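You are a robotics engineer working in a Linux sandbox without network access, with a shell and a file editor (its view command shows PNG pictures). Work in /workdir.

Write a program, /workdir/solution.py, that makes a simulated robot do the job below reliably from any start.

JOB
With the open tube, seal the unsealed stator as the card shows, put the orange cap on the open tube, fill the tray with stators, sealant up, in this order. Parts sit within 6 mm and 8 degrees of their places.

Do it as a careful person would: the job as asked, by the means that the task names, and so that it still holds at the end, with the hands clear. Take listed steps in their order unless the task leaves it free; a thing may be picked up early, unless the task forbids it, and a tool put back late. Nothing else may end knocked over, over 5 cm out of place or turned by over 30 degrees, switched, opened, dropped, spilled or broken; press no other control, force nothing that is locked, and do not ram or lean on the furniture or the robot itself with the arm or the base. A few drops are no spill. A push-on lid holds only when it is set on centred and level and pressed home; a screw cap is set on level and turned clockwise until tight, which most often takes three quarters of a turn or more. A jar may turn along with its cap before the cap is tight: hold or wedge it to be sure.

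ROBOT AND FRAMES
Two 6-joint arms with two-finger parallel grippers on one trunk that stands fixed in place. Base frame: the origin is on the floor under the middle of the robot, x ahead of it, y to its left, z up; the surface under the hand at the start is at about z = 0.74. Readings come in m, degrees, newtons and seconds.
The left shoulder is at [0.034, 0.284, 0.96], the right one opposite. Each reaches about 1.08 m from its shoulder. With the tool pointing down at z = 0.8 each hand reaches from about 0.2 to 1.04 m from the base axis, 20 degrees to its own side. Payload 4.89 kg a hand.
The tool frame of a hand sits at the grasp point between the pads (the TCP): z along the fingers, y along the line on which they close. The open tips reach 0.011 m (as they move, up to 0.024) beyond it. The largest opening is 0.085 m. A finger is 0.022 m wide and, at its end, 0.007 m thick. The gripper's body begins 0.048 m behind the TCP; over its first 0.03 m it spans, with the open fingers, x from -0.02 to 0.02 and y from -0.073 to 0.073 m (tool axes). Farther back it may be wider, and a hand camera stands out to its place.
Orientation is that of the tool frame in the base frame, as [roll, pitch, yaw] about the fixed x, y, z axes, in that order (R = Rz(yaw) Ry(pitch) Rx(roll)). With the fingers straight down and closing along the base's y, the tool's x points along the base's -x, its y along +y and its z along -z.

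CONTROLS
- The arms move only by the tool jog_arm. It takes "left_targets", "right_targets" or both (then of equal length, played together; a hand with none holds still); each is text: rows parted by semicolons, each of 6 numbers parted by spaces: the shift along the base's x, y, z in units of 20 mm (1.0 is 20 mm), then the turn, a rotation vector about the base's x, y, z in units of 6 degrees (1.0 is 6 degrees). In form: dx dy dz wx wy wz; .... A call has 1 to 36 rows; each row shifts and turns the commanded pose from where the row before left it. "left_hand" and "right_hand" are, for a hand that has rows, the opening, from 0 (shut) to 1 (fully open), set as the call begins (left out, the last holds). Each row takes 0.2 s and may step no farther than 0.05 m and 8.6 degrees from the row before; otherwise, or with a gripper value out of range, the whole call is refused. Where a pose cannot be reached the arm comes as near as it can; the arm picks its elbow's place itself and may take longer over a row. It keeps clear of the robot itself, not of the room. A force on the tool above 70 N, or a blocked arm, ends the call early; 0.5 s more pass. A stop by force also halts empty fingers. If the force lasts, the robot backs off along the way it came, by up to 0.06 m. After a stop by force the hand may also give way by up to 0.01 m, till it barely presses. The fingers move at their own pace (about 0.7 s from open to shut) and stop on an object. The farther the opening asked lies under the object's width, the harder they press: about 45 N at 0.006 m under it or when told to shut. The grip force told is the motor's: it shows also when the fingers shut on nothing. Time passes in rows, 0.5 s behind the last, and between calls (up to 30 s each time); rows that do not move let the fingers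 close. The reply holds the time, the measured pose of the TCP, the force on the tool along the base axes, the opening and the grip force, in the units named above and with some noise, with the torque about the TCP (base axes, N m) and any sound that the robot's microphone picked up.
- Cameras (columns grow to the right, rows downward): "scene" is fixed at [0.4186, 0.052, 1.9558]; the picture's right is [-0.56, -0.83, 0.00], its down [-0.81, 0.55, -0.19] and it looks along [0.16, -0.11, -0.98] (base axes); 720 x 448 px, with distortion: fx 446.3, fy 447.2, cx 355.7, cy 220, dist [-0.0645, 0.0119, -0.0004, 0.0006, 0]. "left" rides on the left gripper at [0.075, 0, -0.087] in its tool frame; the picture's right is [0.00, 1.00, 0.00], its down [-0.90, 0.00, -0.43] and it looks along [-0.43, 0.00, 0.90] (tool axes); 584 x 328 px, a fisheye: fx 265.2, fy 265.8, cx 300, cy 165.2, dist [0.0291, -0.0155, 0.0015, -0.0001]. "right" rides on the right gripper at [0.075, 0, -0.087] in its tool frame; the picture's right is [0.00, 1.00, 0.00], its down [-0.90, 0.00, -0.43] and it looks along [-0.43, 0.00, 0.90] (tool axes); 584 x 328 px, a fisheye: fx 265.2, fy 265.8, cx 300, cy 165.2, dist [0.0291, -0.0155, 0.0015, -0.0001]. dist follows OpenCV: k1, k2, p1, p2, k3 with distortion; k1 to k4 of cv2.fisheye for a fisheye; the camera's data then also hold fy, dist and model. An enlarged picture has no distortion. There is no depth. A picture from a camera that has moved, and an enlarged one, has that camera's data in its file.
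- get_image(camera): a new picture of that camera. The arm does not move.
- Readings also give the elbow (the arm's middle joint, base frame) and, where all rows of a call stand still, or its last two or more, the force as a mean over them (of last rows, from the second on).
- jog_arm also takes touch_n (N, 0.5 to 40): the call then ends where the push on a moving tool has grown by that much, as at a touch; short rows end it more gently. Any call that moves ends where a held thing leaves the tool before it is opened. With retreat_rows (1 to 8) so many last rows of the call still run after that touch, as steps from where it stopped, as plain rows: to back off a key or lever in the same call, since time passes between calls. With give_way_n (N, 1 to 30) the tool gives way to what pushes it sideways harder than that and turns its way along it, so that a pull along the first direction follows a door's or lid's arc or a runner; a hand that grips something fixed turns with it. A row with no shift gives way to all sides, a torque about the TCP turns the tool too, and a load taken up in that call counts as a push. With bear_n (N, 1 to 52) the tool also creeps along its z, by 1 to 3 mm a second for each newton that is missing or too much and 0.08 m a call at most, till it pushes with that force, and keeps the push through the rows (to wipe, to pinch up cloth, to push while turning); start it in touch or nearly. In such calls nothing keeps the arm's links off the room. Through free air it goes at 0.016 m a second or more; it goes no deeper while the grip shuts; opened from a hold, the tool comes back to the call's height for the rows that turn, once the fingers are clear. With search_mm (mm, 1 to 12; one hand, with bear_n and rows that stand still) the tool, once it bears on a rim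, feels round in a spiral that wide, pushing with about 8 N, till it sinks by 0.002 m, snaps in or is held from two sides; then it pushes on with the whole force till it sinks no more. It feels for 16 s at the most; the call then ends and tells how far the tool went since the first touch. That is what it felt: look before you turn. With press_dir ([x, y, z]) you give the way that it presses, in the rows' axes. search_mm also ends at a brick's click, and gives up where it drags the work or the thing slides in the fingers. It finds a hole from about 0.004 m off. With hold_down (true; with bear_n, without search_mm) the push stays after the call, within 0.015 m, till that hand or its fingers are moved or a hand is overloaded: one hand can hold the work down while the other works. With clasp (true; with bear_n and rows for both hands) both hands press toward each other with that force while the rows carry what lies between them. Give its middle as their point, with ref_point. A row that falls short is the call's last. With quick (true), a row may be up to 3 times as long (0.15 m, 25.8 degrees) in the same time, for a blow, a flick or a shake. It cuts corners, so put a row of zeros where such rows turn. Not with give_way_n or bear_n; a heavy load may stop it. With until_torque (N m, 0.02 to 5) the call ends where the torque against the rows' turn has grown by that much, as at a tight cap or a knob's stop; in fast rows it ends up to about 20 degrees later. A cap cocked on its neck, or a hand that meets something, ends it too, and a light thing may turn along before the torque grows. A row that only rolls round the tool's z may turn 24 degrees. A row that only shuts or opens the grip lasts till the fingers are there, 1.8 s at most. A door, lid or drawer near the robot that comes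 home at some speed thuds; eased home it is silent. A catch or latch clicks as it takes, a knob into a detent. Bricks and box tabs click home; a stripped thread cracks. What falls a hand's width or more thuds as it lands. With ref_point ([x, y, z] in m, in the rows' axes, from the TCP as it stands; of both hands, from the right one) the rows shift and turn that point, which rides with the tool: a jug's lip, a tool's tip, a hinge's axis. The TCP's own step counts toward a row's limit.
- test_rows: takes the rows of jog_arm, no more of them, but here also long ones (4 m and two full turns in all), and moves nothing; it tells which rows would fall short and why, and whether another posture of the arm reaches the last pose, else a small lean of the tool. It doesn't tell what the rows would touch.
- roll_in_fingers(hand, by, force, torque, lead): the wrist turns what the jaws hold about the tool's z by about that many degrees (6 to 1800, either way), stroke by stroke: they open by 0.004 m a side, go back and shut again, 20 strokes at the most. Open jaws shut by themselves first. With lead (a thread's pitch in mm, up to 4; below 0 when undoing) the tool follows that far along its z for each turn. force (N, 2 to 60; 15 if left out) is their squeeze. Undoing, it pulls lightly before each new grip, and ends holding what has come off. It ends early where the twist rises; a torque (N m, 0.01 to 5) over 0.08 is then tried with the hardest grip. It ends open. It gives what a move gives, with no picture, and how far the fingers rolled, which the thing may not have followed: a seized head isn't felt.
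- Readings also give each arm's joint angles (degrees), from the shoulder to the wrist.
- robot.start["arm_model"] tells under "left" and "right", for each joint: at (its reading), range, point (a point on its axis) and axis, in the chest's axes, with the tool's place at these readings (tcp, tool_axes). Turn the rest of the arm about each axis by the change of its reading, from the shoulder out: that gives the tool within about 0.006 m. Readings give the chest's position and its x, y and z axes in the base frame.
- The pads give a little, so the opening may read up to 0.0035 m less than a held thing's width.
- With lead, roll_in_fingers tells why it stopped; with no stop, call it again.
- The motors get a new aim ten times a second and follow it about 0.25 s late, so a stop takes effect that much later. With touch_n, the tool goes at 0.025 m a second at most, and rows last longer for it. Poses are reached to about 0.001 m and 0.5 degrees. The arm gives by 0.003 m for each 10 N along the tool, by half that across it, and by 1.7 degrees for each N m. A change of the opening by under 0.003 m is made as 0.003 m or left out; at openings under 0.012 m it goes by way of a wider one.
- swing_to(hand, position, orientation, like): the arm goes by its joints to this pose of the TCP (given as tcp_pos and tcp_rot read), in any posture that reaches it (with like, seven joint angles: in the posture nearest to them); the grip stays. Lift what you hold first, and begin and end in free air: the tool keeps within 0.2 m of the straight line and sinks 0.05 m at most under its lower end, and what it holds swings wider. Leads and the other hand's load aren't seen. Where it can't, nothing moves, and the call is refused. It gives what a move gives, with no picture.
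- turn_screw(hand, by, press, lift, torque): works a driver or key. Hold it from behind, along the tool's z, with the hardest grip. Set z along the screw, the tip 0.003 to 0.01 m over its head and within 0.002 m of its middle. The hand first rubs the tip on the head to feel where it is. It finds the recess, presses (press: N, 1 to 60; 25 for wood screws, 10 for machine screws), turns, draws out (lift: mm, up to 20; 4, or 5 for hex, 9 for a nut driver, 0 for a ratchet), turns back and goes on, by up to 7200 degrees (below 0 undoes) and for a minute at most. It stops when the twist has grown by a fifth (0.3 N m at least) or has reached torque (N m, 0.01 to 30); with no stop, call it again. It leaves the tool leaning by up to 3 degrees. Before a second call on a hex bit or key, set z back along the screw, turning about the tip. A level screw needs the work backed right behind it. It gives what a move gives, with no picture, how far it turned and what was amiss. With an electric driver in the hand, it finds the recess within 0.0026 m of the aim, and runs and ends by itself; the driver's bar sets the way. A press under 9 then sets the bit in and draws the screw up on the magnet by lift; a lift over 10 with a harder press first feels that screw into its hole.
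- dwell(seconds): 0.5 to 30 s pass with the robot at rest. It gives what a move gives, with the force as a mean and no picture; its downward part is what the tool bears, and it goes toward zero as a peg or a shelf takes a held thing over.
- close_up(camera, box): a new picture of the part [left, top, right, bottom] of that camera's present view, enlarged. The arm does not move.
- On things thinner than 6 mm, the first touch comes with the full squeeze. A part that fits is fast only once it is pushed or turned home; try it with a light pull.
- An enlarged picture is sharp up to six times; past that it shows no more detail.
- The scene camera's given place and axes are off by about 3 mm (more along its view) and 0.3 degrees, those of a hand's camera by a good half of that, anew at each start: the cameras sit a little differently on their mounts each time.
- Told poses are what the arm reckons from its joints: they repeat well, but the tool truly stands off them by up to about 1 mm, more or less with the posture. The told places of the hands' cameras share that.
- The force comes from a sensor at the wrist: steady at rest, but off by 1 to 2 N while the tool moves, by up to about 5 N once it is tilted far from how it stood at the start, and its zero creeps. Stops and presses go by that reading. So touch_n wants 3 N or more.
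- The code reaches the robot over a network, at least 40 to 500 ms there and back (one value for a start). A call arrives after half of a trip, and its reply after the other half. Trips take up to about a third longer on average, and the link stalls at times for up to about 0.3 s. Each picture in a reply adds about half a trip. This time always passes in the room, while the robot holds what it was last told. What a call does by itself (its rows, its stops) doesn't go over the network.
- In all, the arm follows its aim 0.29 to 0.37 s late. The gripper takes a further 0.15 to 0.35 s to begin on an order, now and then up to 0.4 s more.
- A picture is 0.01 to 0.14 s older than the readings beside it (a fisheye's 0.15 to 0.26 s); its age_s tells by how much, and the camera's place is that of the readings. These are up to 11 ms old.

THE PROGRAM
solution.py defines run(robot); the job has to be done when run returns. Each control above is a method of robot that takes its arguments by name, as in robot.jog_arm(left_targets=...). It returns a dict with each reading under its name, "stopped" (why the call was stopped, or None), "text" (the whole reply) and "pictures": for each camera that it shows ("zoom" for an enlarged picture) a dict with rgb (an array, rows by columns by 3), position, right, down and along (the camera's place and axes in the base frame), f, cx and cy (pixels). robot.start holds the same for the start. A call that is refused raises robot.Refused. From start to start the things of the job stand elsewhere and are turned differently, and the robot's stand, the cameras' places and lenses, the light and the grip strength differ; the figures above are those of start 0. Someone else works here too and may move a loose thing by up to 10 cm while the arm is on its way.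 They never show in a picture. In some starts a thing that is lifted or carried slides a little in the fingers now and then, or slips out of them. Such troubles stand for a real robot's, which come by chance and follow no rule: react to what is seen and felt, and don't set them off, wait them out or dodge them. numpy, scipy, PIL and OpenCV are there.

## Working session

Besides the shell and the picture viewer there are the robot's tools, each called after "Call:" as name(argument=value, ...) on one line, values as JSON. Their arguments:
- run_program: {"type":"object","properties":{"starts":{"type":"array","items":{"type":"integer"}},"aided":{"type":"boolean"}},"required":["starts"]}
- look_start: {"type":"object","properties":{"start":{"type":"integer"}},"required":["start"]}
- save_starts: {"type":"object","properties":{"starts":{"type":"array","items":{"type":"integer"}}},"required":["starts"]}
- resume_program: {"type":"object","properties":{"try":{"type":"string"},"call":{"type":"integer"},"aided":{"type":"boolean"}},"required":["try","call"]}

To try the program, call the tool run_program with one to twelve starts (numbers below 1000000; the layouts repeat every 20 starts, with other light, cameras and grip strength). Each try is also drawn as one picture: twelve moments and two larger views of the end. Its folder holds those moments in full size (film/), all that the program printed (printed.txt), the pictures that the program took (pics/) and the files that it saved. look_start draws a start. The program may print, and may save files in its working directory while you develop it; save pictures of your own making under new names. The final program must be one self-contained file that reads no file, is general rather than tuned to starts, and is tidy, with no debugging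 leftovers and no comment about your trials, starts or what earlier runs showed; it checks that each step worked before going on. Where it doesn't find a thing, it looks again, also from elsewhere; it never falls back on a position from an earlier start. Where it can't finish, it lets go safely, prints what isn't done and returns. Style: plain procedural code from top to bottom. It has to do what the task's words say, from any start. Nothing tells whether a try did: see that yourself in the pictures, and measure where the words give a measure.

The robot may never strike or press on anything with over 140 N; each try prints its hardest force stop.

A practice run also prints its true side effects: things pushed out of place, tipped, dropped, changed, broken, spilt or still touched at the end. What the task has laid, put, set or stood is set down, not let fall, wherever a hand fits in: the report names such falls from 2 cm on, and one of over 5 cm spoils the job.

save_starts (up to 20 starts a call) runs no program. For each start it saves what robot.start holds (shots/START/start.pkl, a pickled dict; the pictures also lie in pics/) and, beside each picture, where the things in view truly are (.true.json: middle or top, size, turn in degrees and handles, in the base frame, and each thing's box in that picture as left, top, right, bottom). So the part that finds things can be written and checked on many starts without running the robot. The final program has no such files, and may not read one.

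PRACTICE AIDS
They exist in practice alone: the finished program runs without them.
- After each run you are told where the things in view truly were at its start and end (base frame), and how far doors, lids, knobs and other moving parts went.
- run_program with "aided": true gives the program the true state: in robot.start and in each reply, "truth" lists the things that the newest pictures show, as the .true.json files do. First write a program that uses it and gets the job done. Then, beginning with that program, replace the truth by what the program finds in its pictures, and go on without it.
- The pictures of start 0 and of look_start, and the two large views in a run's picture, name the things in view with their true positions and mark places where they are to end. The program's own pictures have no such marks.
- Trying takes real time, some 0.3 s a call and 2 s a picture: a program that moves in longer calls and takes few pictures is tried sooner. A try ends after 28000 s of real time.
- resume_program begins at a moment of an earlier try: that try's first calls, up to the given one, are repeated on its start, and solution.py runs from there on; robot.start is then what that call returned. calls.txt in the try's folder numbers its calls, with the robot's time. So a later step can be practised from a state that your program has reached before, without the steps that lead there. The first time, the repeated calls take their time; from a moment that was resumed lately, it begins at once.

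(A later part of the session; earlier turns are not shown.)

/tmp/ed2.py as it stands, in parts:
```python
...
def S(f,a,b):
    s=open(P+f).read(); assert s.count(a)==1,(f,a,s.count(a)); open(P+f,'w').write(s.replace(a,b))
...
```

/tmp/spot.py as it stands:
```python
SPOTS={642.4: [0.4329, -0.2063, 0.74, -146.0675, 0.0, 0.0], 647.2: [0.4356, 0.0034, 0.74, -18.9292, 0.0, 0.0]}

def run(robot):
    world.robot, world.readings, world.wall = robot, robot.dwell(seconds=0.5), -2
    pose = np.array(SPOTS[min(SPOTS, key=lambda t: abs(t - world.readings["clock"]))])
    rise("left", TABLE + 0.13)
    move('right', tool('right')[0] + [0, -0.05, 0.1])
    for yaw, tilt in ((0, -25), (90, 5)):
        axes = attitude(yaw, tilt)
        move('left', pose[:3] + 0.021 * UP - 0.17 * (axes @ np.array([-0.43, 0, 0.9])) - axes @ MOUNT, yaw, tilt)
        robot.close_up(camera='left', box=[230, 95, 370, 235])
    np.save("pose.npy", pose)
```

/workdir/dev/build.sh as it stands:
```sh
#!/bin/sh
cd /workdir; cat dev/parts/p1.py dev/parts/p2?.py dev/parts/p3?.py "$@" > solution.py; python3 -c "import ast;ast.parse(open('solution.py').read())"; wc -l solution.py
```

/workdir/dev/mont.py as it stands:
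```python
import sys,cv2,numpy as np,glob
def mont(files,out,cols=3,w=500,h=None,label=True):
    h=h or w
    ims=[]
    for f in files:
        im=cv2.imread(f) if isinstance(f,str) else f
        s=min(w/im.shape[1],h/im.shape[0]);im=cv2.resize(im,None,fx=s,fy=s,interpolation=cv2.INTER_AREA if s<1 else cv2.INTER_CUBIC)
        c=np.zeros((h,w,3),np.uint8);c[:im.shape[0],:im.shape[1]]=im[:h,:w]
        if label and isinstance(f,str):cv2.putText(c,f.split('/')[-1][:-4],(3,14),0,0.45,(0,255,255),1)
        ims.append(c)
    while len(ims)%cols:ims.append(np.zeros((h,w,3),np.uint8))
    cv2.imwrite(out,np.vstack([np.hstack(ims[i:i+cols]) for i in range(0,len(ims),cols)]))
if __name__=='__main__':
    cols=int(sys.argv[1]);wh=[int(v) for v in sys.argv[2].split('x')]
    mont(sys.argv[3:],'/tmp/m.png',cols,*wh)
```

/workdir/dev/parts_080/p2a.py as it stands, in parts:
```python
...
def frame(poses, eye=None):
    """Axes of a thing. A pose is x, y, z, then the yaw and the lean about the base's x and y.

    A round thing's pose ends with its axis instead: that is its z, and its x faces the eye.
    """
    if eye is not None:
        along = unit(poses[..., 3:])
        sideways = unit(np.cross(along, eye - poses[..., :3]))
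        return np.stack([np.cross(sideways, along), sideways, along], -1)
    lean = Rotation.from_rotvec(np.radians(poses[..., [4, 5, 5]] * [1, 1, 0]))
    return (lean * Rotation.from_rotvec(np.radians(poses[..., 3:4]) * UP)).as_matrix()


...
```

Call:
run_program(starts=[5,6,8,10,11,12,13,14,15,16])

```text
start 5: the program ran to its end; ended at 360 s after 157 calls; force stops 0; side effects: none; picture: runs/082_start5/film.png
truly, at the start (base frame, m): open tube middle [0.514, 0.086, 0.75], turned -92.0 degrees; unsealed stator middle [0.457, -0.104, 0.753], turned -87.0 degrees; taped stator middle [0.493, 0.252, 0.753], turned 61.0 degrees; taped stator middle [0.642, 0.236, 0.753], turned -89.0 degrees; taped stator middle [0.754, 0.222, 0.753], turned 45.0 degrees; taped stator middle [0.534, 0.404, 0.753], turned 155.0 degrees; taped stator middle [0.7, 0.426, 0.753], turned 168.0 degrees; taped stator middle [0.842, 0.375, 0.753], turned 79.0 degrees; taped stator middle [0.52, -0.403, 0.753], turned 128.0 degrees; taped stator middle [0.649, -0.392, 0.753], turned 42.0 degrees; taped stator middle [0.902, -0.415, 0.753], turned -37.0 degrees; taped stator middle [0.511, -0.573, 0.753], turned 92.0 degrees; taped stator middle [0.752, -0.555, 0.753], turned -169.0 degrees; orange cap middle [0.482, -0.219, 0.76], turned -96.0 degrees; batch stator tray middle [0.76, -0.08, 0.758], turned 0.0 degrees; white plug middle [0.615, 0.58, 0.746], turned 90.0 degrees
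truly, at the end (base frame, m): open tube middle [0.514, 0.087, 0.75], turned -92.0 degrees; unsealed stator middle [0.457, -0.104, 0.753], turned -87.0 degrees; taped stator middle [0.493, 0.252, 0.753], turned 61.0 degrees; taped stator middle [0.642, 0.236, 0.753], turned -89.0 degrees; taped stator middle [0.754, 0.222, 0.753], turned 45.0 degrees; taped stator middle [0.534, 0.404, 0.753], turned 155.0 degrees; taped stator middle [0.7, 0.426, 0.753], turned 168.0 degrees; taped stator middle [0.842, 0.375, 0.753], turned 79.0 degrees; taped stator middle [0.52, -0.403, 0.753], turned 128.0 degrees; taped stator middle [0.649, -0.392, 0.753], turned 42.0 degrees; taped stator middle [0.902, -0.415, 0.753], turned -37.0 degrees; taped stator middle [0.511, -0.573, 0.753], turned 92.0 degrees; taped stator middle [0.752, -0.555, 0.753], turned -169.0 degrees; yellow plug middle [0.485, 0.58, 0.746], turned 90.0 degrees; green plug middle [0.55, 0.59, 0.746], turned 90.0 degrees; white plug middle [0.615, 0.58, 0.746], turned 90.0 degrees
cap drop 2; tube drop 0.25; capped; tube home [0.514 0.08  0.751] 88

start 6: the program ran to its end; ended at 176 s after 82 calls; force stops 0; side effects: none; picture: runs/082_start6/film.png
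truly, at the start (base frame, m): open tube middle [0.41, 0.069, 0.75], turned -96.0 degrees; unsealed stator middle [0.403, -0.126, 0.753], turned -79.0 degrees; taped stator middle [0.395, 0.28, 0.753], turned 133.0 degrees; taped stator middle [0.545, 0.286, 0.753], turned -89.0 degrees; taped stator middle [0.677, 0.311, 0.753], turned 55.0 degrees; taped stator middle [0.422, 0.401, 0.753], turned 105.0 degrees; taped stator middle [0.557, 0.463, 0.753], turned -25.0 degrees; taped stator middle [0.753, 0.47, 0.753], turned -110.0 degrees; taped stator middle [0.495, -0.419, 0.753], turned 8.0 degrees; taped stator middle [0.6, -0.346, 0.753], turned 3.0 degrees; taped stator middle [0.722, -0.38, 0.753], turned -1.0 degrees; taped stator middle [0.376, -0.471, 0.753], turned -45.0 degrees; taped stator middle [0.624, -0.482, 0.753], turned -87.0 degrees; orange cap middle [0.353, -0.233, 0.76], turned -100.0 degrees; batch stator tray middle [0.66, -0.03, 0.758], turned 0.0 degrees
truly, at the end (base frame, m): open tube middle [0.41, 0.072, 0.75], turned -96.0 degrees; unsealed stator middle [0.403, -0.126, 0.753], turned -79.0 degrees; taped stator middle [0.395, 0.28, 0.753], turned 133.0 degrees; taped stator middle [0.545, 0.286, 0.753], turned -89.0 degrees; taped stator middle [0.677, 0.311, 0.753], turned 55.0 degrees; taped stator middle [0.422, 0.401, 0.753], turned 105.0 degrees; taped stator middle [0.557, 0.463, 0.753], turned -25.0 degrees; taped stator middle [0.753, 0.47, 0.753], turned -110.0 degrees; taped stator middle [0.495, -0.419, 0.753], turned 8.0 degrees; taped stator middle [0.6, -0.346, 0.753], turned 3.0 degrees; taped stator middle [0.722, -0.38, 0.753], turned -1.0 degrees; taped stator middle [0.376, -0.471, 0.753], turned -45.0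 degrees; taped stator middle [0.624, -0.482, 0.753], turned -87.0 degrees; yellow plug middle [0.385, 0.63, 0.746], turned 90.0 degrees; green plug middle [0.45, 0.64, 0.746], turned 90.0 degrees; white plug middle [0.515, 0.63, 0.746], turned 90.0 degrees
cap drop 0; Not done: capping the tube, filling the tray (the cap was not found).

start 8: the program ran to its end; ended at 399 s after 165 calls; force stops 0; side effects: none; picture: runs/082_start8/film.png
truly, at the start (base frame, m): open tube middle [0.472, 0.139, 0.75], turned -91.0 degrees; unsealed stator middle [0.49, -0.016, 0.753], turned -9.0 degrees; taped stator middle [0.452, 0.353, 0.753], turned -11.0 degrees; taped stator middle [0.675, 0.318, 0.753], turned -103.0 degrees; taped stator middle [0.802, 0.371, 0.753], turned 157.0 degrees; taped stator middle [0.535, 0.532, 0.753], turned 177.0 degrees; taped stator middle [0.564, 0.339, 0.753], turned -14.0 degrees; taped stator middle [0.809, 0.53, 0.753], turned -39.0 degrees; taped stator middle [0.477, -0.244, 0.753], turned 18.0 degrees; taped stator middle [0.594, -0.312, 0.753], turned -4.0 degrees; taped stator middle [0.862, -0.399, 0.753], turned -4.0 degrees; taped stator middle [0.539, -0.512, 0.753], turned -177.0 degrees; taped stator middle [0.736, -0.429, 0.753], turned 100.0 degrees; orange cap middle [0.442, -0.167, 0.76], turned -95.0 degrees; batch stator tray middle [0.76, 0.02, 0.758], turned 0.0 degrees
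truly, at the end (base frame, m): open tube middle [0.471, 0.14, 0.75], turned 88.0 degrees; unsealed stator middle [0.49, -0.016, 0.753], turned -9.0 degrees; taped stator middle [0.452, 0.353, 0.753], turned -11.0 degrees; taped stator middle [0.675, 0.318, 0.753], turned -103.0 degrees; taped stator middle [0.802, 0.371, 0.753], turned 157.0 degrees; taped stator middle [0.535, 0.532, 0.753], turned 177.0 degrees; taped stator middle [0.564, 0.339, 0.753], turned -14.0 degrees; taped stator middle [0.809, 0.53, 0.753], turned -39.0 degrees; taped stator middle [0.477, -0.244, 0.753], turned 18.0 degrees; taped stator middle [0.594, -0.312, 0.753], turned -4.0 degrees; taped stator middle [0.862, -0.399, 0.753], turned -4.0 degrees; taped stator middle [0.539, -0.512, 0.753], turned -177.0 degrees; taped stator middle [0.736, -0.429, 0.753], turned 100.0 degrees; yellow plug middle [0.485, 0.68, 0.746], turned 90.0 degrees; green plug middle [0.55, 0.69, 0.746], turned 90.0 degrees; white plug middle [0.615, 0.68, 0.746], turned 90.0 degrees
cap drop 0; tube drop 0.0; capped; tube home [0.472 0.131 0.751] 88

start 10: the program ran to its end; ended at 289 s after 136 calls; force stops 0; side effects: none; picture: runs/082_start10/film.png
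truly, at the start (base frame, m): open tube middle [0.467, 0.065, 0.75], turned -87.0 degrees; unsealed stator middle [0.482, -0.117, 0.753], turned 143.0 degrees; taped stator middle [0.496, 0.238, 0.753], turned 106.0 degrees; taped stator middle [0.616, 0.21, 0.753], turned -86.0 degrees; taped stator middle [0.893, 0.222, 0.753], turned -7.0 degrees; taped stator middle [0.583, 0.469, 0.753], turned 114.0 degrees; taped stator middle [0.738, 0.255, 0.753], turned 90.0 degrees; taped stator middle [0.752, 0.421, 0.753], turned 119.0 degrees; taped stator middle [0.508, -0.392, 0.753], turned -14.0 degrees; taped stator middle [0.628, -0.395, 0.753], turned 7.0 degrees; taped stator middle [0.868, -0.436, 0.753], turned 124.0 degrees; taped stator middle [0.488, -0.605, 0.753], turned 159.0 degrees; taped stator middle [0.647, -0.543, 0.753], turned -173.0 degrees; orange cap middle [0.458, -0.242, 0.76], turned -91.0 degrees; batch stator tray middle [0.76, -0.08, 0.758], turned 0.0 degrees; white plug middle [0.615, 0.58, 0.746], turned 90.0 degrees
truly, at the end (base frame, m): open tube middle [0.477, 0.084, 0.75], turned -96.0 degrees; unsealed stator middle [0.482, -0.117, 0.753], turned 143.0 degrees; taped stator middle [0.496, 0.238, 0.753], turned 106.0 degrees; taped stator middle [0.616, 0.21, 0.753], turned -86.0 degrees; taped stator middle [0.893, 0.222, 0.753], turned -7.0 degrees; taped stator middle [0.583, 0.469, 0.753], turned 114.0 degrees; taped stator middle [0.738, 0.255, 0.753], turned 90.0 degrees; taped stator middle [0.752, 0.421, 0.753], turned 119.0 degrees; taped stator middle [0.508, -0.392, 0.753], turned -14.0 degrees; taped stator middle [0.628, -0.395, 0.753], turned 7.0 degrees; taped stator middle [0.868, -0.436, 0.753], turned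 124.0 degrees; taped stator middle [0.488, -0.605, 0.753], turned 159.0 degrees; taped stator middle [0.647, -0.543, 0.753], turned -173.0 degrees; yellow plug middle [0.485, 0.58, 0.746], turned 90.0 degrees; green plug middle [0.55, 0.59, 0.746], turned 90.0 degrees; white plug middle [0.615, 0.58, 0.746], turned 90.0 degrees
cap drop 3; tube drop 0.75; capped; tube home [0.467 0.057 0.751] 92

start 11: the program ran to its end; ended at 327 s after 142 calls; force stops 0; side effects: none; picture: runs/082_start11/film.png
truly, at the start (base frame, m): open tube middle [0.465, 0.062, 0.75], turned -83.0 degrees; unsealed stator middle [0.429, -0.094, 0.753], turned 7.0 degrees; taped stator middle [0.476, 0.249, 0.753], turned -127.0 degrees; taped stator middle [0.618, 0.217, 0.753], turned -90.0 degrees; taped stator middle [0.836, 0.236, 0.753], turned 152.0 degrees; taped stator middle [0.442, 0.38, 0.753], turned 77.0 degrees; taped stator middle [0.65, 0.373, 0.753], turned -21.0 degrees; taped stator middle [0.779, 0.432, 0.753], turned -80.0 degrees; taped stator middle [0.496, -0.427, 0.753], turned -157.0 degrees; taped stator middle [0.618, -0.452, 0.753], turned 64.0 degrees; taped stator middle [0.783, -0.399, 0.753], turned 125.0 degrees; taped stator middle [0.483, -0.571, 0.753], turned 65.0 degrees; taped stator middle [0.769, -0.594, 0.753], turned 173.0 degrees; orange cap middle [0.481, -0.245, 0.76], turned -87.0 degrees; batch stator tray middle [0.71, -0.08, 0.758], turned 0.0 degrees
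truly, at the end (base frame, m): open tube middle [0.479, 0.069, 0.75], turned -74.0 degrees; unsealed stator middle [0.429, -0.094, 0.753], turned 7.0 degrees; taped stator middle [0.476, 0.249, 0.753], turned -127.0 degrees; taped stator middle [0.618, 0.217, 0.753], turned -90.0 degrees; taped stator middle [0.836, 0.236, 0.753], turned 152.0 degrees; taped stator middle [0.442, 0.38, 0.753], turned 77.0 degrees; taped stator middle [0.65, 0.373, 0.753], turned -21.0 degrees; taped stator middle [0.779, 0.432, 0.753], turned -80.0 degrees; taped stator middle [0.496, -0.427, 0.753], turned -157.0 degrees; taped stator middle [0.618, -0.452, 0.753], turned 64.0 degrees; taped stator middle [0.783, -0.399, 0.753], turned 125.0 degrees; taped stator middle [0.483, -0.571, 0.753], turned 65.0 degrees; taped stator middle [0.769, -0.594, 0.753], turned 173.0 degrees; yellow plug middle [0.435, 0.58, 0.746], turned 90.0 degrees; green plug middle [0.5, 0.59, 0.746], turned 90.0 degrees; white plug middle [0.565, 0.58, 0.746], turned 90.0 degrees
cap drop 0; tube drop 1.0; capped; tube home [0.466 0.055 0.751] 97

start 12: the program ran to its end; ended at 301 s after 134 calls; force stops 0; side effects: none; picture: runs/082_start12/film.png
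truly, at the start (base frame, m): open tube middle [0.426, 0.008, 0.75], turned -89.0 degrees; unsealed stator middle [0.433, -0.204, 0.753], turned -146.0 degrees; taped stator middle [0.462, 0.21, 0.753], turned -66.0 degrees; taped stator middle [0.594, 0.183, 0.753], turned -100.0 degrees; taped stator middle [0.827, 0.177, 0.753], turned 31.0 degrees; taped stator middle [0.457, 0.391, 0.753], turned -16.0 degrees; taped stator middle [0.6, 0.323, 0.753], turned -106.0 degrees; taped stator middle [0.885, 0.314, 0.753], turned -88.0 degrees; taped stator middle [0.471, -0.491, 0.753], turned 171.0 degrees; taped stator middle [0.588, -0.482, 0.753], turned 18.0 degrees; taped stator middle [0.727, -0.421, 0.753], turned -7.0 degrees; taped stator middle [0.453, -0.638, 0.753], turned -162.0 degrees; taped stator middle [0.692, -0.609, 0.753], turned 164.0 degrees; orange cap middle [0.409, -0.299, 0.76], turned -93.0 degrees; batch stator tray middle [0.71, -0.13, 0.758], turned 0.0 degrees
truly, at the end (base frame, m): open tube middle [0.428, 0.013, 0.75], turned -88.0 degrees; unsealed stator middle [0.433, -0.204, 0.753], turned -146.0 degrees; taped stator middle [0.462, 0.21, 0.753], turned -66.0 degrees; taped stator middle [0.594, 0.183, 0.753], turned -100.0 degrees; taped stator middle [0.827, 0.177, 0.753], turned 31.0 degrees; taped stator middle [0.457, 0.391, 0.753], turned -16.0 degrees; taped stator middle [0.6, 0.323, 0.753], turned -106.0 degrees; taped stator middle [0.885, 0.314, 0.753], turned -88.0 degrees; taped stator middle [0.471, -0.491, 0.753], turned 171.0 degrees; taped stator middle [0.588, -0.482, 0.753], turned 18.0 degrees; taped stator middle [0.727, -0.421, 0.753], turned -7.0 degrees; taped stator middle [0.453, -0.638, 0.753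], turned -162.0 degrees; taped stator middle [0.692, -0.609, 0.753], turned 164.0 degrees; yellow plug middle [0.435, 0.53, 0.746], turned 90.0 degrees; green plug middle [0.5, 0.54, 0.746], turned 90.0 degrees; white plug middle [0.565, 0.53, 0.746], turned 90.0 degrees
cap drop 0; tube drop 1.0; capped; tube home [0.426 0.001 0.751] 91

start 13: the program ran to its end; ended at 337 s after 149 calls; force stops 0; side effects: none; picture: runs/082_start13/film.png
truly, at the start (base frame, m): open tube middle [0.43, 0.095, 0.75], turned -91.0 degrees; unsealed stator middle [0.446, -0.094, 0.753], turned -39.0 degrees; taped stator middle [0.454, 0.278, 0.753], turned -150.0 degrees; taped stator middle [0.637, 0.293, 0.753], turned -74.0 degrees; taped stator middle [0.766, 0.28, 0.753], turned -153.0 degrees; taped stator middle [0.437, 0.476, 0.753], turned 117.0 degrees; taped stator middle [0.59, 0.484, 0.753], turned -113.0 degrees; taped stator middle [0.766, 0.415, 0.753], turned -48.0 degrees; taped stator middle [0.48, -0.34, 0.753], turned 17.0 degrees; taped stator middle [0.608, -0.35, 0.753], turned 11.0 degrees; taped stator middle [0.799, -0.408, 0.753], turned 158.0 degrees; taped stator middle [0.466, -0.514, 0.753], turned -116.0 degrees; taped stator middle [0.625, -0.5, 0.753], turned 54.0 degrees; batch stator tray middle [0.71, -0.03, 0.758], turned 0.0 degrees; orange cap middle [0.4, -0.211, 0.76], turned -95.0 degrees
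truly, at the end (base frame, m): open tube middle [0.43, 0.097, 0.75], turned 89.0 degrees; unsealed stator middle [0.446, -0.094, 0.753], turned -39.0 degrees; taped stator middle [0.454, 0.278, 0.753], turned -150.0 degrees; taped stator middle [0.637, 0.293, 0.753], turned -74.0 degrees; taped stator middle [0.766, 0.28, 0.753], turned -153.0 degrees; taped stator middle [0.437, 0.476, 0.753], turned 117.0 degrees; taped stator middle [0.59, 0.484, 0.753], turned -113.0 degrees; taped stator middle [0.766, 0.415, 0.753], turned -48.0 degrees; taped stator middle [0.48, -0.34, 0.753], turned 17.0 degrees; taped stator middle [0.608, -0.35, 0.753], turned 11.0 degrees; taped stator middle [0.799, -0.408, 0.753], turned 158.0 degrees; taped stator middle [0.466, -0.514, 0.753], turned -116.0 degrees; taped stator middle [0.625, -0.5, 0.753], turned 54.0 degrees; yellow plug middle [0.435, 0.63, 0.746], turned 90.0 degrees; green plug middle [0.5, 0.64, 0.746], turned 90.0 degrees; white plug middle [0.565, 0.63, 0.746], turned 90.0 degrees
cap drop 0; tube drop 0.5; capped; tube home [0.43  0.088 0.751] 88

start 14: the program ran to its end; ended at 332 s after 154 calls; force stops 0; side effects: none; picture: runs/082_start14/film.png
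truly, at the start (base frame, m): open tube middle [0.401, 0.059, 0.75], turned -86.0 degrees; unsealed stator middle [0.385, -0.12, 0.753], turned 84.0 degrees; taped stator middle [0.429, 0.274, 0.753], turned 126.0 degrees; taped stator middle [0.59, 0.21, 0.753], turned -89.0 degrees; taped stator middle [0.687, 0.206, 0.753], turned 0.0 degrees; taped stator middle [0.441, 0.467, 0.753], turned 171.0 degrees; taped stator middle [0.558, 0.356, 0.753], turned -59.0 degrees; taped stator middle [0.7, 0.415, 0.753], turned 47.0 degrees; taped stator middle [0.389, -0.415, 0.753], turned -173.0 degrees; taped stator middle [0.587, -0.382, 0.753], turned 31.0 degrees; taped stator middle [0.785, -0.398, 0.753], turned 170.0 degrees; taped stator middle [0.414, -0.554, 0.753], turned -43.0 degrees; taped stator middle [0.657, -0.579, 0.753], turned -75.0 degrees; batch stator tray middle [0.66, -0.08, 0.758], turned 0.0 degrees; orange cap middle [0.399, -0.248, 0.76], turned -90.0 degrees; white plug middle [0.515, 0.58, 0.746], turned 90.0 degrees
truly, at the end (base frame, m): open tube middle [0.403, 0.06, 0.75], turned -88.0 degrees; unsealed stator middle [0.385, -0.12, 0.753], turned 84.0 degrees; taped stator middle [0.429, 0.274, 0.753], turned 126.0 degrees; taped stator middle [0.59, 0.21, 0.753], turned -89.0 degrees; taped stator middle [0.687, 0.206, 0.753], turned 0.0 degrees; taped stator middle [0.441, 0.467, 0.753], turned 171.0 degrees; taped stator middle [0.558, 0.356, 0.753], turned -59.0 degrees; taped stator middle [0.7, 0.415, 0.753], turned 47.0 degrees; taped stator middle [0.389, -0.415, 0.753], turned -173.0 degrees; taped stator middle [0.587, -0.382, 0.753], turned 31.0 degrees; taped stator middle [0.785, -0.398, 0.753], turned 170.0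 degrees; taped stator middle [0.414, -0.554, 0.753], turned -43.0 degrees; taped stator middle [0.657, -0.579, 0.753], turned -75.0 degrees; yellow plug middle [0.385, 0.58, 0.746], turned 90.0 degrees; green plug middle [0.45, 0.59, 0.746], turned 90.0 degrees; white plug middle [0.515, 0.58, 0.746], turned 90.0 degrees
cap drop 2; tube drop 0.25; capped; tube home [0.402 0.052 0.751] 94

start 15: the program ran to its end; ended at 291 s after 136 calls; force stops 0; side effects: none; picture: runs/082_start15/film.png
truly, at the start (base frame, m): open tube middle [0.457, 0.067, 0.75], turned -82.0 degrees; unsealed stator middle [0.461, -0.132, 0.753], turned 179.0 degrees; taped stator middle [0.489, 0.246, 0.753], turned -10.0 degrees; taped stator middle [0.6, 0.214, 0.753], turned -88.0 degrees; taped stator middle [0.869, 0.251, 0.753], turned -71.0 degrees; taped stator middle [0.471, 0.416, 0.753], turned -163.0 degrees; taped stator middle [0.636, 0.439, 0.753], turned 149.0 degrees; taped stator middle [0.786, 0.409, 0.753], turned -114.0 degrees; taped stator middle [0.404, -0.43, 0.753], turned -54.0 degrees; taped stator middle [0.66, -0.378, 0.753], turned -173.0 degrees; taped stator middle [0.725, -0.525, 0.753], turned -81.0 degrees; taped stator middle [0.412, -0.545, 0.753], turned -2.0 degrees; taped stator middle [0.607, -0.521, 0.753], turned -135.0 degrees; orange cap middle [0.475, -0.24, 0.76], turned -86.0 degrees; batch stator tray middle [0.71, -0.08, 0.758], turned 0.0 degrees
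truly, at the end (base frame, m): open tube middle [0.448, 0.073, 0.75], turned -87.0 degrees; unsealed stator middle [0.461, -0.132, 0.753], turned 179.0 degrees; taped stator middle [0.489, 0.246, 0.753], turned -10.0 degrees; taped stator middle [0.6, 0.214, 0.753], turned -88.0 degrees; taped stator middle [0.869, 0.251, 0.753], turned -71.0 degrees; taped stator middle [0.471, 0.416, 0.753], turned -163.0 degrees; taped stator middle [0.636, 0.439, 0.753], turned 149.0 degrees; taped stator middle [0.786, 0.409, 0.753], turned -114.0 degrees; taped stator middle [0.404, -0.43, 0.753], turned -54.0 degrees; taped stator middle [0.66, -0.378, 0.753], turned -173.0 degrees; taped stator middle [0.725, -0.525, 0.753], turned -81.0 degrees; taped stator middle [0.412, -0.545, 0.753], turned -2.0 degrees; taped stator middle [0.607, -0.521, 0.753], turned -135.0 degrees; yellow plug middle [0.435, 0.58, 0.746], turned 90.0 degrees; green plug middle [0.5, 0.59, 0.746], turned 90.0 degrees; white plug middle [0.565, 0.58, 0.746], turned 90.0 degrees
cap drop 3; tube drop 1.0; capped; tube home [0.458 0.06  0.751] 97

start 16: the program ran to its end; ended at 344 s after 154 calls; force stops 0; side effects: none; picture: runs/082_start16/film.png
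truly, at the start (base frame, m): open tube middle [0.431, 0.009, 0.75], turned -88.0 degrees; unsealed stator middle [0.392, -0.171, 0.753], turned 87.0 degrees; taped stator middle [0.404, 0.177, 0.753], turned 107.0 degrees; taped stator middle [0.608, 0.188, 0.753], turned -145.0 degrees; taped stator middle [0.811, 0.195, 0.753], turned 154.0 degrees; taped stator middle [0.408, 0.346, 0.753], turned -159.0 degrees; taped stator middle [0.567, 0.338, 0.753], turned -91.0 degrees; taped stator middle [0.676, 0.37, 0.753], turned 154.0 degrees; taped stator middle [0.453, -0.438, 0.753], turned -174.0 degrees; taped stator middle [0.585, -0.456, 0.753], turned 98.0 degrees; taped stator middle [0.727, -0.485, 0.753], turned 89.0 degrees; taped stator middle [0.396, -0.592, 0.753], turned -42.0 degrees; taped stator middle [0.585, -0.59, 0.753], turned -150.0 degrees; orange cap middle [0.42, -0.298, 0.76], turned -92.0 degrees; batch stator tray middle [0.66, -0.13, 0.758], turned 0.0 degrees
truly, at the end (base frame, m): open tube middle [0.421, 0.01, 0.75], turned -88.0 degrees; unsealed stator middle [0.392, -0.171, 0.753], turned 87.0 degrees; taped stator middle [0.404, 0.177, 0.753], turned 107.0 degrees; taped stator middle [0.608, 0.188, 0.753], turned -145.0 degrees; taped stator middle [0.811, 0.195, 0.753], turned 154.0 degrees; taped stator middle [0.408, 0.346, 0.753], turned -159.0 degrees; taped stator middle [0.567, 0.338, 0.753], turned -91.0 degrees; taped stator middle [0.676, 0.37, 0.753], turned 154.0 degrees; taped stator middle [0.453, -0.438, 0.753], turned -174.0 degrees; taped stator middle [0.585, -0.456, 0.753], turned 98.0 degrees; taped stator middle [0.727, -0.485, 0.753], turned 89.0 degrees; taped stator middle [0.396, -0.592,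 0.753], turned -42.0 degrees; taped stator middle [0.585, -0.59, 0.753], turned -150.0 degrees; yellow plug middle [0.385, 0.53, 0.746], turned 90.0 degrees; green plug middle [0.45, 0.54, 0.746], turned 90.0 degrees; white plug middle [0.515, 0.53, 0.746], turned 90.0 degrees
cap drop 0; tube drop 0.75; capped; tube home [0.422 0.003 0.751] 92
```

```bash
cd /workdir && sed -n '/> slip_cap_on/,$p' runs/082_start6/log.txt | cut -c1-150 | head -40; ls runs/082_start6/pics | grep png | tail -12; python3 dev/mont.py 2 760x430 $(ls runs/082_start6/pics/*.png | tail -6)
```

```text
 107.3 #46  > slip_cap_on ()
 107.3 #46   > take_cap (35)
 107.3 #46    > find_cap ()
 113.0 #47     move r [ 0.4843 -0.255   1.0595] [  0. -25.] err [-0.3  1.   0.6] F[-0.1  0.5  1.4] w0.0853 g0.0
 115.6 #49     move r [ 0.4031 -0.2326  0.8566] [  0. -15.] err [-0.2 -0.2 -0.3] F[0.9 0.1 1.9] w0.0281 g0.0
 115.6 #50    < find_cap ([ 0.3544 -0.233   0.75  ],[-0. -0. -1.])
 119.6 #51    move r [ 0.3544 -0.233   0.81  ] [90.  0.] err [-0.1  1.  -0.3] F[0.7 0.3 1.3] w0.0281 g0.0
 122.1 #52    move r [ 0.3544 -0.233   0.775 ] [90.  0.] err [-0.4  0.3  0.5] F[0.4 0.4 2. ] w0.0281 g0.1
 124.0 #53    grip r 0.0060 w0.0122 g33.4
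 125.5 #54    move r [ 0.354  -0.2327  0.8205] [90.  0.] err [-0.1  0.1 -0.4] F[ 0.1 -0.5  1. ] w0.0122 g33.2
 125.5 #54   < take_cap (0,[ 0.0002 -0.0002  0.0355])
 127.3 #55   move r [ 0.3742 -0.158   0.8221] [90.  0.] err [-0.1 -0.2  0. ] F[0.3 0.1 1.2] w0.0122 g34.2
 128.6 #56   grip r 0.0200 w0.0205 g0.0
 128.6 #56   DROP cap 0
 129.9 #57   NOTE ['heard: thud']
 129.9 #57   grip r 0.0350 w0.0353 g0.1
 129.9 #57  < slip_cap_on None
 129.9 #58  < cap_depth None
 129.9 #58  > fetch_cap ()
 131.5 #59   move r [ 0.3741 -0.1583  0.87  ] [90. -0.] err [0.  0.2 0. ] F[-0.5 -0.3  0.6] w0.0356 g0.0
 135.2 #60   move r [ 0.42   -0.3645  1.08  ] [ 0. -0.] err [-0.2 -0.8  1.1] F[-0.3  0.6  1.5] w0.0853 g0.1
 136.7 #61   move l [0.4166 0.0836 0.8888] [ 60. -74.] err [ 0.1 -0.1  0.3] F[ 1.  -2.5  0.3] w0.0295 g9.3
 139.2 #62   move l [0.4167 0.3035 0.9391] [ 60. -74.] err [ 0.2 -0.3 -0.7] F[ 0.9 -2.5  0.6] w0.0295 g8.7
 139.2 #62   > take_cap (0)
 139.2 #62    > find_cap ()
 141.1 #63     move r [ 0.4512 -0.233   1.0595] [ -0. -24.] err [-0.5 -0.1 -1.1] F[ 0.3 -0.2  1.6] w0.0853 g0.0
 143.3 #65     move r [ 0.5856 -0.153   1.0595] [ -0. -25.] err [ 0.3 -0.   0.7] F[-0.6 -0.9  1.9] w0.0853 g0.0
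 146.1 #67     move r [ 0.4512 -0.383   1.0595] [  0. -25.] err [ 0.6  0.8 -0.1] F[ 0.7 -0.1  1. ] w0.0853 g0.0
 149.3 #69     move r [ 0.4512 -0.053   1.0595] [  0. -25.] err [-0.7 -0.  -0.2] F[ 0.1 -1.1  0.5] w0.0853 g0.0
 152.7 #71     move r [ 0.6356 -0.3845  1.0595] [ -0. -25.] err [-0.1 -0.  -0.6] F[-0.4 -0.1  1.2] w0.0853 g0.0
 156.1 #73     move r [ 0.6436 -0.0082  1.0595] [  0. -25.] err [-0.5  0.2  0.5] F[-0.1 -0.5  0.5] w0.0853 g0.1
 159.9 #75 move r [ 0.42   -0.3645  1.08  ] [-0. -0.] err [-0.5  0.2 -0.3] F[ 0.  -0.5  1.4] w0.0853 g0.1
 161.2 #76 move r [ 0.42   -0.3645  1.08  ] [ 0. -0.] err [-0.3  0.2 -0.3] F[ 0.6 -0.3  1.1] w0.0853 g0.2
 162.5 #77 move l [0.4166 0.3032 0.9585] [ 60. -74.] err [0.2 0.  0.2] F[ 0.7 -2.3  0.2] w0.0295 g9.6
 162.5 #77 > lay_tube ()
 166.2 #78  move l [0.4083 0.0619 0.7975] [83. 10.] err [-1.2 -0.5 -0. ] F[-0.1 -0.5  0.5] w0.0295 g8.4
 168.9 #79  move l [0.4083 0.0619 0.7675] [83. 10.] err [0.3 0.2 0.1] F[-0.4 -0.4  0.3] w0.0295 g9.0
 170.2 #80  grip l 0.0420 w0.0421 g0.0
 170.2 #80 < lay_tube True
 171.9 #81 move l [0.4086 0.0621 0.87  ] [83. 10.] err [-0.7  0.2  0.1] F[-0.4 -1.  -0.1] w0.0421 g0.1
055_zoom.png
056_zoom.png
057_zoom.png
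060_right.png
062_zoom.png
072_zoom.png
079_right.png
082_right.png
084_right.png
086_right.png
089_right.png
091_right.png
```

View /tmp/m.png

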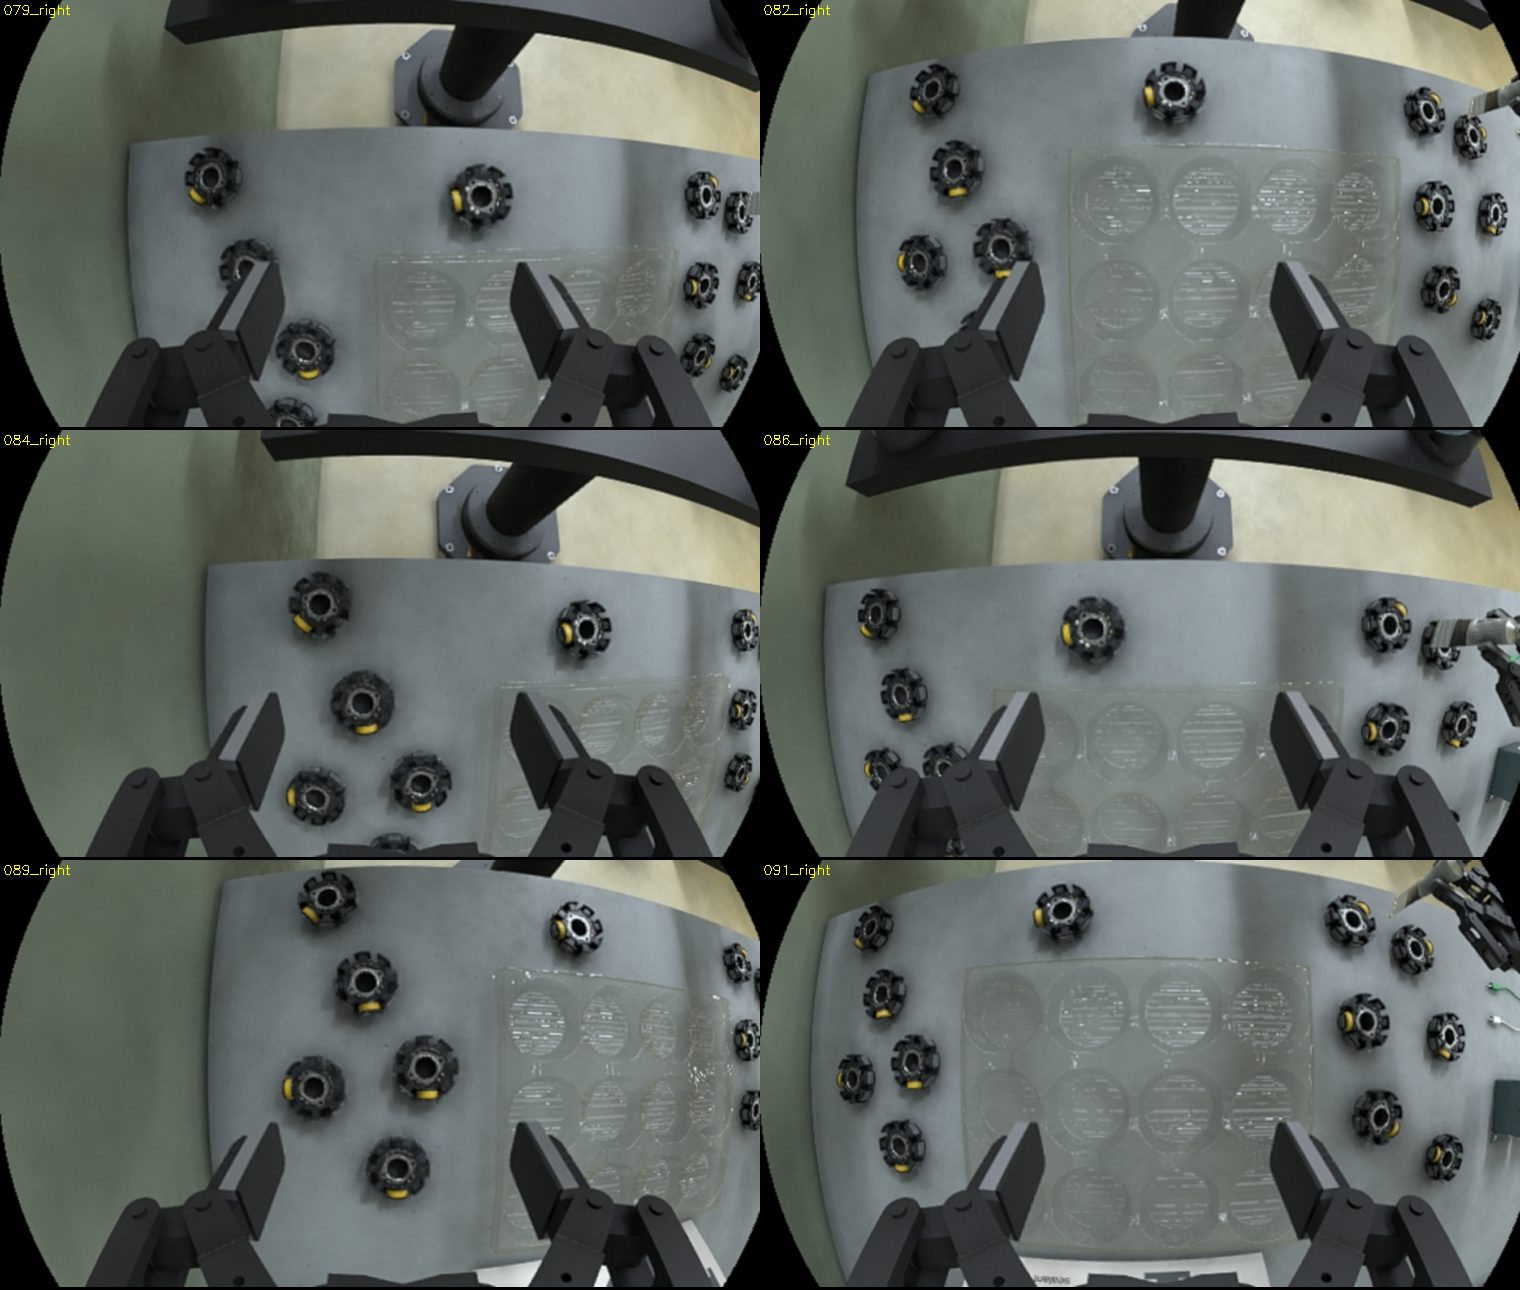

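```bash
cd /workdir && cp -r dev/parts dev/parts_082 && dev/build.sh && python3 - <<'EOF'
import ast,re,collections
src=open('solution.py').read(); t=ast.parse(src)
names=collections.Counter(n.id for n in ast.walk(t) if isinstance(n,ast.Name) and isinstance(n.ctx,ast.Load))
for n in t.body:
    if isinstance(n,ast.FunctionDef):
        if not names[n.name]: print('unused fn',n.name)
        st={x.id for x in ast.walk(n) if isinstance(x,ast.Name) and isinstance(x.ctx,ast.Store)}|{a.arg for a in n.args.args}
        ld={x.id for x in ast.walk(n) if isinstance(x,ast.Name) and isinstance(x.ctx,ast.Load)}
        if st-ld-{'_'}: print('unused local',n.name,st-ld-{'_'})
        top={m.name for m in t.body if isinstance(m,ast.FunctionDef)}
        if st&top: print('shadow',n.name,st&top)
    if isinstance(n,ast.Assign):
        for x in ast.walk(n):
            if isinstance(x,ast.Name) and isinstance(x.ctx,ast.Store) and not names[x.id]: print('unused const',x.id)
attrs=collections.Counter((n.attr,type(n.ctx).__name__) for n in ast.walk(t) if isinstance(n,ast.Attribute) and isinstance(n.value,ast.Name) and n.value.id=='world')
print(sorted(attrs.items()))
print(max(map(len,src.split('\n'))), re.findall(r'open\(|print\(.*',src))
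print([l for l in src.split('\n') if '#' in l])
EOF
cat dev/mklook.py dev/x_look.py dev/beads.py; head -5 runs/080_start145/calls.txt; sed -n 292,300p runs/080_start145/calls.txt | cut -c1-200
```

```text
1245 solution.py
shadow frame {'lean'}
shadow tray_model {'run'}
shadow nozzle_model {'run'}
shadow cap_model {'run'}
shadow stripes {'run'}
shadow fit_stator {'lean', 'rise'}
shadow square_grasp {'run'}
shadow fetch_tube {'run'}
[(('cap', 'Load'), 9), (('cap', 'Store'), 3), (('capped', 'Load'), 1), (('capped', 'Store'), 2), (('firmness', 'Load'), 3), (('firmness', 'Store'), 2), (('girth', 'Load'), 4), (('girth', 'Store'), 3), (('give', 'Load'), 2), (('give', 'Store'), 2), (('held', 'Load'), 5), (('held', 'Store'), 1), (('lens', 'Load'), 2), (('lens', 'Store'), 1), (('mount_error', 'Load'), 3), (('mount_error', 'Store'), 1), (('readings', 'Load'), 3), (('readings', 'Store'), 3), (('robot', 'Load'), 4), (('robot', 'Store'), 1), (('seated', 'Load'), 9), (('seated', 'Store'), 2), (('stator', 'Load'), 4), (('stator', 'Store'), 2), (('tray', 'Load'), 17), (('tray', 'Store'), 2), (('tube', 'Load'), 6), (('tube', 'Store'), 5), (('tube_home', 'Load'), 10), (('tube_home', 'Store'), 2), (('wall', 'Load'), 3), (('wall', 'Store'), 2)]
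120 ['print(f"Not done: {\', \'.join(name for name, _ in steps)} ({trouble}).")']
["MOUNT = np.array([0.075, 0.0, -0.087])  # a hand's camera in its tool frame", 'WRIST = 0.242  # from the TCP back to the middle of the wrist', 'TRAY = np.array([0.1865, 0.226, 0.027])  # half length, half width and height of its outline', "# The card's red spots: radius (mm), angle from the tape, and the height (mm) to which the nozzle is lowered.", 'BEAD = 50  # cubic millimetres on each joint, as on the stators that are sealed already', "FLOW = 7.5  # cubic millimetres that a short squeeze gives for each newton past the tube's firmness", "NECK, WAIST = 0.034, 0.0785  # from the tube's tip to where it may be held", "DABBING = (70, -56)  # the bearing of the tube's tail and the elevation of its nozzle", "LANDING = np.array([-0.0005, 0.0002, 0.0])  # from the nozzle's tip to where the sealant lands", '# Geometry', '# Arms', '# Pictures', '# What the things look like; gap is the fineness of detail in millimetres', '# Finding things in pictures', '# Getting to know the place', '# The tube', '# Sealing', '# Capping', '# Filling the tray', '# The job']
"""mklook.py run... -> solution.py that photographs the sealed stator; prints the calls to resume at"""
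import sys,re,os
spots={}
for r in sys.argv[1:]:
    L=open(f'/workdir/runs/{r}/log.txt').read()
    t,n=re.findall(r'([\d.]+) #(\d+) +< seal_joints',L)[-1]
    spots[float(t)]=[float(x) for x in re.findall(r'> dab \(\[(.*?)\]',L)[-1].split()]
    print(r,n)
open('/tmp/spot.py','w').write('SPOTS=%r\n'%spots+'''
def run(robot):
    world.robot, world.readings, world.wall = robot, robot.dwell(seconds=0.5), -2
    pose = np.array(SPOTS[min(SPOTS, key=lambda t: abs(t - world.readings["clock"]))])
    rise("left", TABLE + 0.13)
    move('right', tool('right')[0] + [0, -0.05, 0.1])
    for yaw, tilt in ((0, -25), (90, 5)):
        axes = attitude(yaw, tilt)
        move('left', pose[:3] + 0.021 * UP - 0.17 * (axes @ np.array([-0.43, 0, 0.9])) - axes @ MOUNT, yaw, tilt)
        robot.close_up(camera='left', box=[230, 95, 370, 235])
    np.save("pose.npy", pose)
''')
os.system('/workdir/dev/build.sh /tmp/spot.py')

def run(robot):
    world.robot, world.readings, world.wall = robot, robot.dwell(seconds=0.5), -2
    park('right')
    import json
    for name in ('119', '123'):
        pass
    spot = np.array(SPOT)
    for yaw, tilt in ((0, -25), (90, 5), (-90, 5), (0, 10)):
        axes = attitude(yaw, tilt)
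        look = axes @ np.array([-0.43, 0, 0.9])
        move('left', spot + 0.021 * UP - 0.17 * look - axes @ MOUNT, yaw, tilt)
        robot.close_up(camera='left', box=[245, 110, 355, 220])
"""beads.py run... -> top views of the true-size beads, tail of the tube pointing up, 2.5 mm circles on the joints"""
exec(open('/workdir/dev/off.py').read())
import os
def rect(v,pose,z,size=620,reach=0.031):
    s=np.linspace(reach,-reach,size); a,b=np.meshgrid(s,s,indexing='ij')
    f,l=heading(DABBING[0]),heading(DABBING[0]+90)
    px=project(v,pose[:3]+z*UP+a[...,None]*f+b[...,None]*l).astype(np.float32)
    im=cv2.remap(np.ascontiguousarray(v['rgb'][...,::-1]),px,None,cv2.INTER_CUBIC); im=(255*(im/255)**0.55).astype(np.uint8)
    for j in placed(pose,polar(*np.transpose(JOINTS)))-pose[:3]:
        c=np.array([reach-j@l,reach-j@f])/(2*reach)*(size-1)
        cv2.circle(im,tuple((c*16).astype(int)),int(16*0.0025/(2*reach)*size),(0,255,0),1,cv2.LINE_AA,4); cv2.circle(im,tuple(c.round().astype(int)),1,(0,0,255),-1)
    return im
if __name__=='__main__':
    ims=[]
    for r in sys.argv[1:]:
        F=sorted(glob.glob(f'/workdir/runs/{r}/pics/*zoom.png')); v=load(F[0])
        guess=v['position']+v['axes'][:,2]*(v['position'][2]-0.761)/-v['axes'][2,2]
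        pose,sc=fit_stator(v,at_height(guess,TABLE),0.015); pose,sc=free_fit(v,pose)
        im=rect(v,pose,0.0225); cv2.putText(im,'%s %.2f'%(r,sc),(3,14),0,0.5,(0,255,255),1); ims.append(im)
    mont(ims,'/tmp/m.png',min(len(ims),int(os.environ.get('C',2))),int(os.environ.get('S',620)))
1 3.1 s jog_arm
2 5.1 s jog_arm
3 5.2 s get_image
4 7.4 s jog_arm
5 7.5 s get_image
292 389.1 s jog_arm
293 389.1 s close_up
294 392.5 s jog_arm
295 395.0 s jog_arm
296 396.3 s jog_arm
297 397.9 s jog_arm
298 402.0 s jog_arm
299 406.9 s jog_arm
300 408.9 s jog_arm
```

```bash
cd /workdir && cat > /tmp/e.py <<'EOF'
exec(open('/tmp/ed2.py').read())
import re
def R(f,name,old,new):
    s=open(P+f).read(); i=s.index('def '+name+'('); j=s.find('\n\n\n',i); j=len(s) if j<0 else j
    open(P+f,'w').write(s[:i]+re.sub(r'\b'+old+r'\b',new,s[i:j])+s[j:])
S('p2a.py','''    lean = Rotation.from_rotvec(np.radians(poses[..., [4, 5, 5]] * [1, 1, 0]))
    return (lean * ''','''    tipped = Rotation.from_rotvec(np.radians(poses[..., [4, 5, 5]] * [1, 1, 0]))
    return (tipped * ''')
R('p2b.py','tray_model','run','along')
R('p2b.py','nozzle_model','run','runs')
R('p2b.py','cap_model','run','runs')
R('p2b.py','stripes','run','along')
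R('p2c.py','fit_stator','lean','slope')
R('p2c.py','fit_stator','rise','lift')
R('p3b.py','square_grasp','run','along')
R('p3b.py','fetch_tube','run','along')
EOF
python3 /tmp/e.py; dev/build.sh; diff -r dev/parts_082 dev/parts; awk 'length>120{print FILENAME": "FNR": "length}' dev/parts/*.py; grep -n "fit_stator(" solution.py
```

```text
1245 solution.py
diff -r dev/parts_082/p2a.py dev/parts/p2a.py
74,75c74,75
<     lean = Rotation.from_rotvec(np.radians(poses[..., [4, 5, 5]] * [1, 1, 0]))
<     return (lean * Rotation.from_rotvec(np.radians(poses[..., 3:4]) * UP)).as_matrix()
---
>     tipped = Rotation.from_rotvec(np.radians(poses[..., [4, 5, 5]] * [1, 1, 0]))
>     return (tipped * Rotation.from_rotvec(np.radians(poses[..., 3:4]) * UP)).as_matrix()
diff -r dev/parts_082/p2b.py dev/parts/p2b.py
34c34
<     rim = np.array([point for side in (-1, 1) for run in runs for point in ([side, run, 1], [run, side, 1])])
---
>     rim = np.array([point for side in (-1, 1) for along in runs for point in ([side, along, 1], [along, side, 1])])
45,47c45,47
<     run, front = np.linspace(4, 34, 16), np.linspace(-45, 45, 5)
<     radii = 1.08 + 0.1125 * run
<     return [("light", flanks(radii, run, 0.2 + gap), flanks(radii, run, -0.2 - gap), 0.5, 2),
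---
>     runs, front = np.linspace(4, 34, 16), np.linspace(-45, 45, 5)
>     radii = 1.08 + 0.1125 * runs
>     return [("light", flanks(radii, runs, 0.2 + gap), flanks(radii, runs, -0.2 - gap), 0.5, 2),
53,55c53,55
<     run, front = np.r_[np.linspace(1.5, 7, 6), np.linspace(12, 38, 8)], np.linspace(-60, 60, 7)
<     radii = np.where(run < 9, 7, np.interp(run, [9, 40], [5.75, 3.5]))
<     return [("yellow", flanks(radii, run, -0.2 - gap), flanks(radii, run, 0.2 + gap), 0.5, 2),
---
>     runs, front = np.r_[np.linspace(1.5, 7, 6), np.linspace(12, 38, 8)], np.linspace(-60, 60, 7)
>     radii = np.where(runs < 9, 7, np.interp(runs, [9, 40], [5.75, 3.5]))
>     return [("yellow", flanks(radii, runs, -0.2 - gap), flanks(radii, runs, 0.2 + gap), 0.5, 2),
66c66
<     return np.array([[3, across, run] for run in runs for across in (-11, -7, 7, 11)]) / 1000
---
>     return np.array([[3, across, along] for along in runs for across in (-11, -7, 7, 11)]) / 1000
diff -r dev/parts_082/p2c.py dev/parts/p2c.py
5c5
< def fit_stator(view, guess, reach, rise=0.0, lean=0.0):
---
> def fit_stator(view, guess, reach, lift=0.0, slope=0.0):
7,8c7,8
<     seeds = scatter(np.r_[guess[:3], 0, 0, 0], [reach, reach, rise, 180, lean, lean], 20000 if lean else 4000)
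<     spread = np.array([0.003, 0.003, min(rise, 0.005), 15, min(lean, 8), min(lean, 8)])
---
>     seeds = scatter(np.r_[guess[:3], 0, 0, 0], [reach, reach, lift, 180, slope, slope], 20000 if slope else 4000)
>     spread = np.array([0.003, 0.003, min(lift, 0.005), 15, min(slope, 8), min(slope, 8)])
diff -r dev/parts_082/p3b.py dev/parts/p3b.py
71c71
< def square_grasp(pose, run, side):
---
> def square_grasp(pose, along, side):
74c74
<     return pose[:3] + run * pose[3:] - 0.0165 * attitude(yaw, tilt)[:, 2], yaw, tilt
---
>     return pose[:3] + along * pose[3:] - 0.0165 * attitude(yaw, tilt)[:, 2], yaw, tilt
102,103c102,103
<     for run, opening in ((NECK, 0.019), (WAIST, 0.037)):
<         (tcp, *taken), (home, *laid) = (square_grasp(tube, run, easy_side(pose)) for tube in (pose, world.tube_home))
---
>     for along, opening in ((NECK, 0.019), (WAIST, 0.037)):
>         (tcp, *taken), (home, *laid) = (square_grasp(tube, along, easy_side(pose)) for tube in (pose, world.tube_home))
108c108
<             held = grip("left", 0.009) if run == NECK else lift_tube()
---
>             held = grip("left", 0.009) if along == NECK else lift_tube()
383:def fit_stator(view, guess, reach, lift=0.0, slope=0.0):
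404:    flat = fit_stator(view, at_height(guess, TABLE), reach)
408:            raised = fit_stator(view, at_height(guess, TABLE + height), 0.035, 0.012, steepest)
632:        found, score = free_fit(view, fit_stator(view, at_height(pose, TABLE), 0.01)[0])
```

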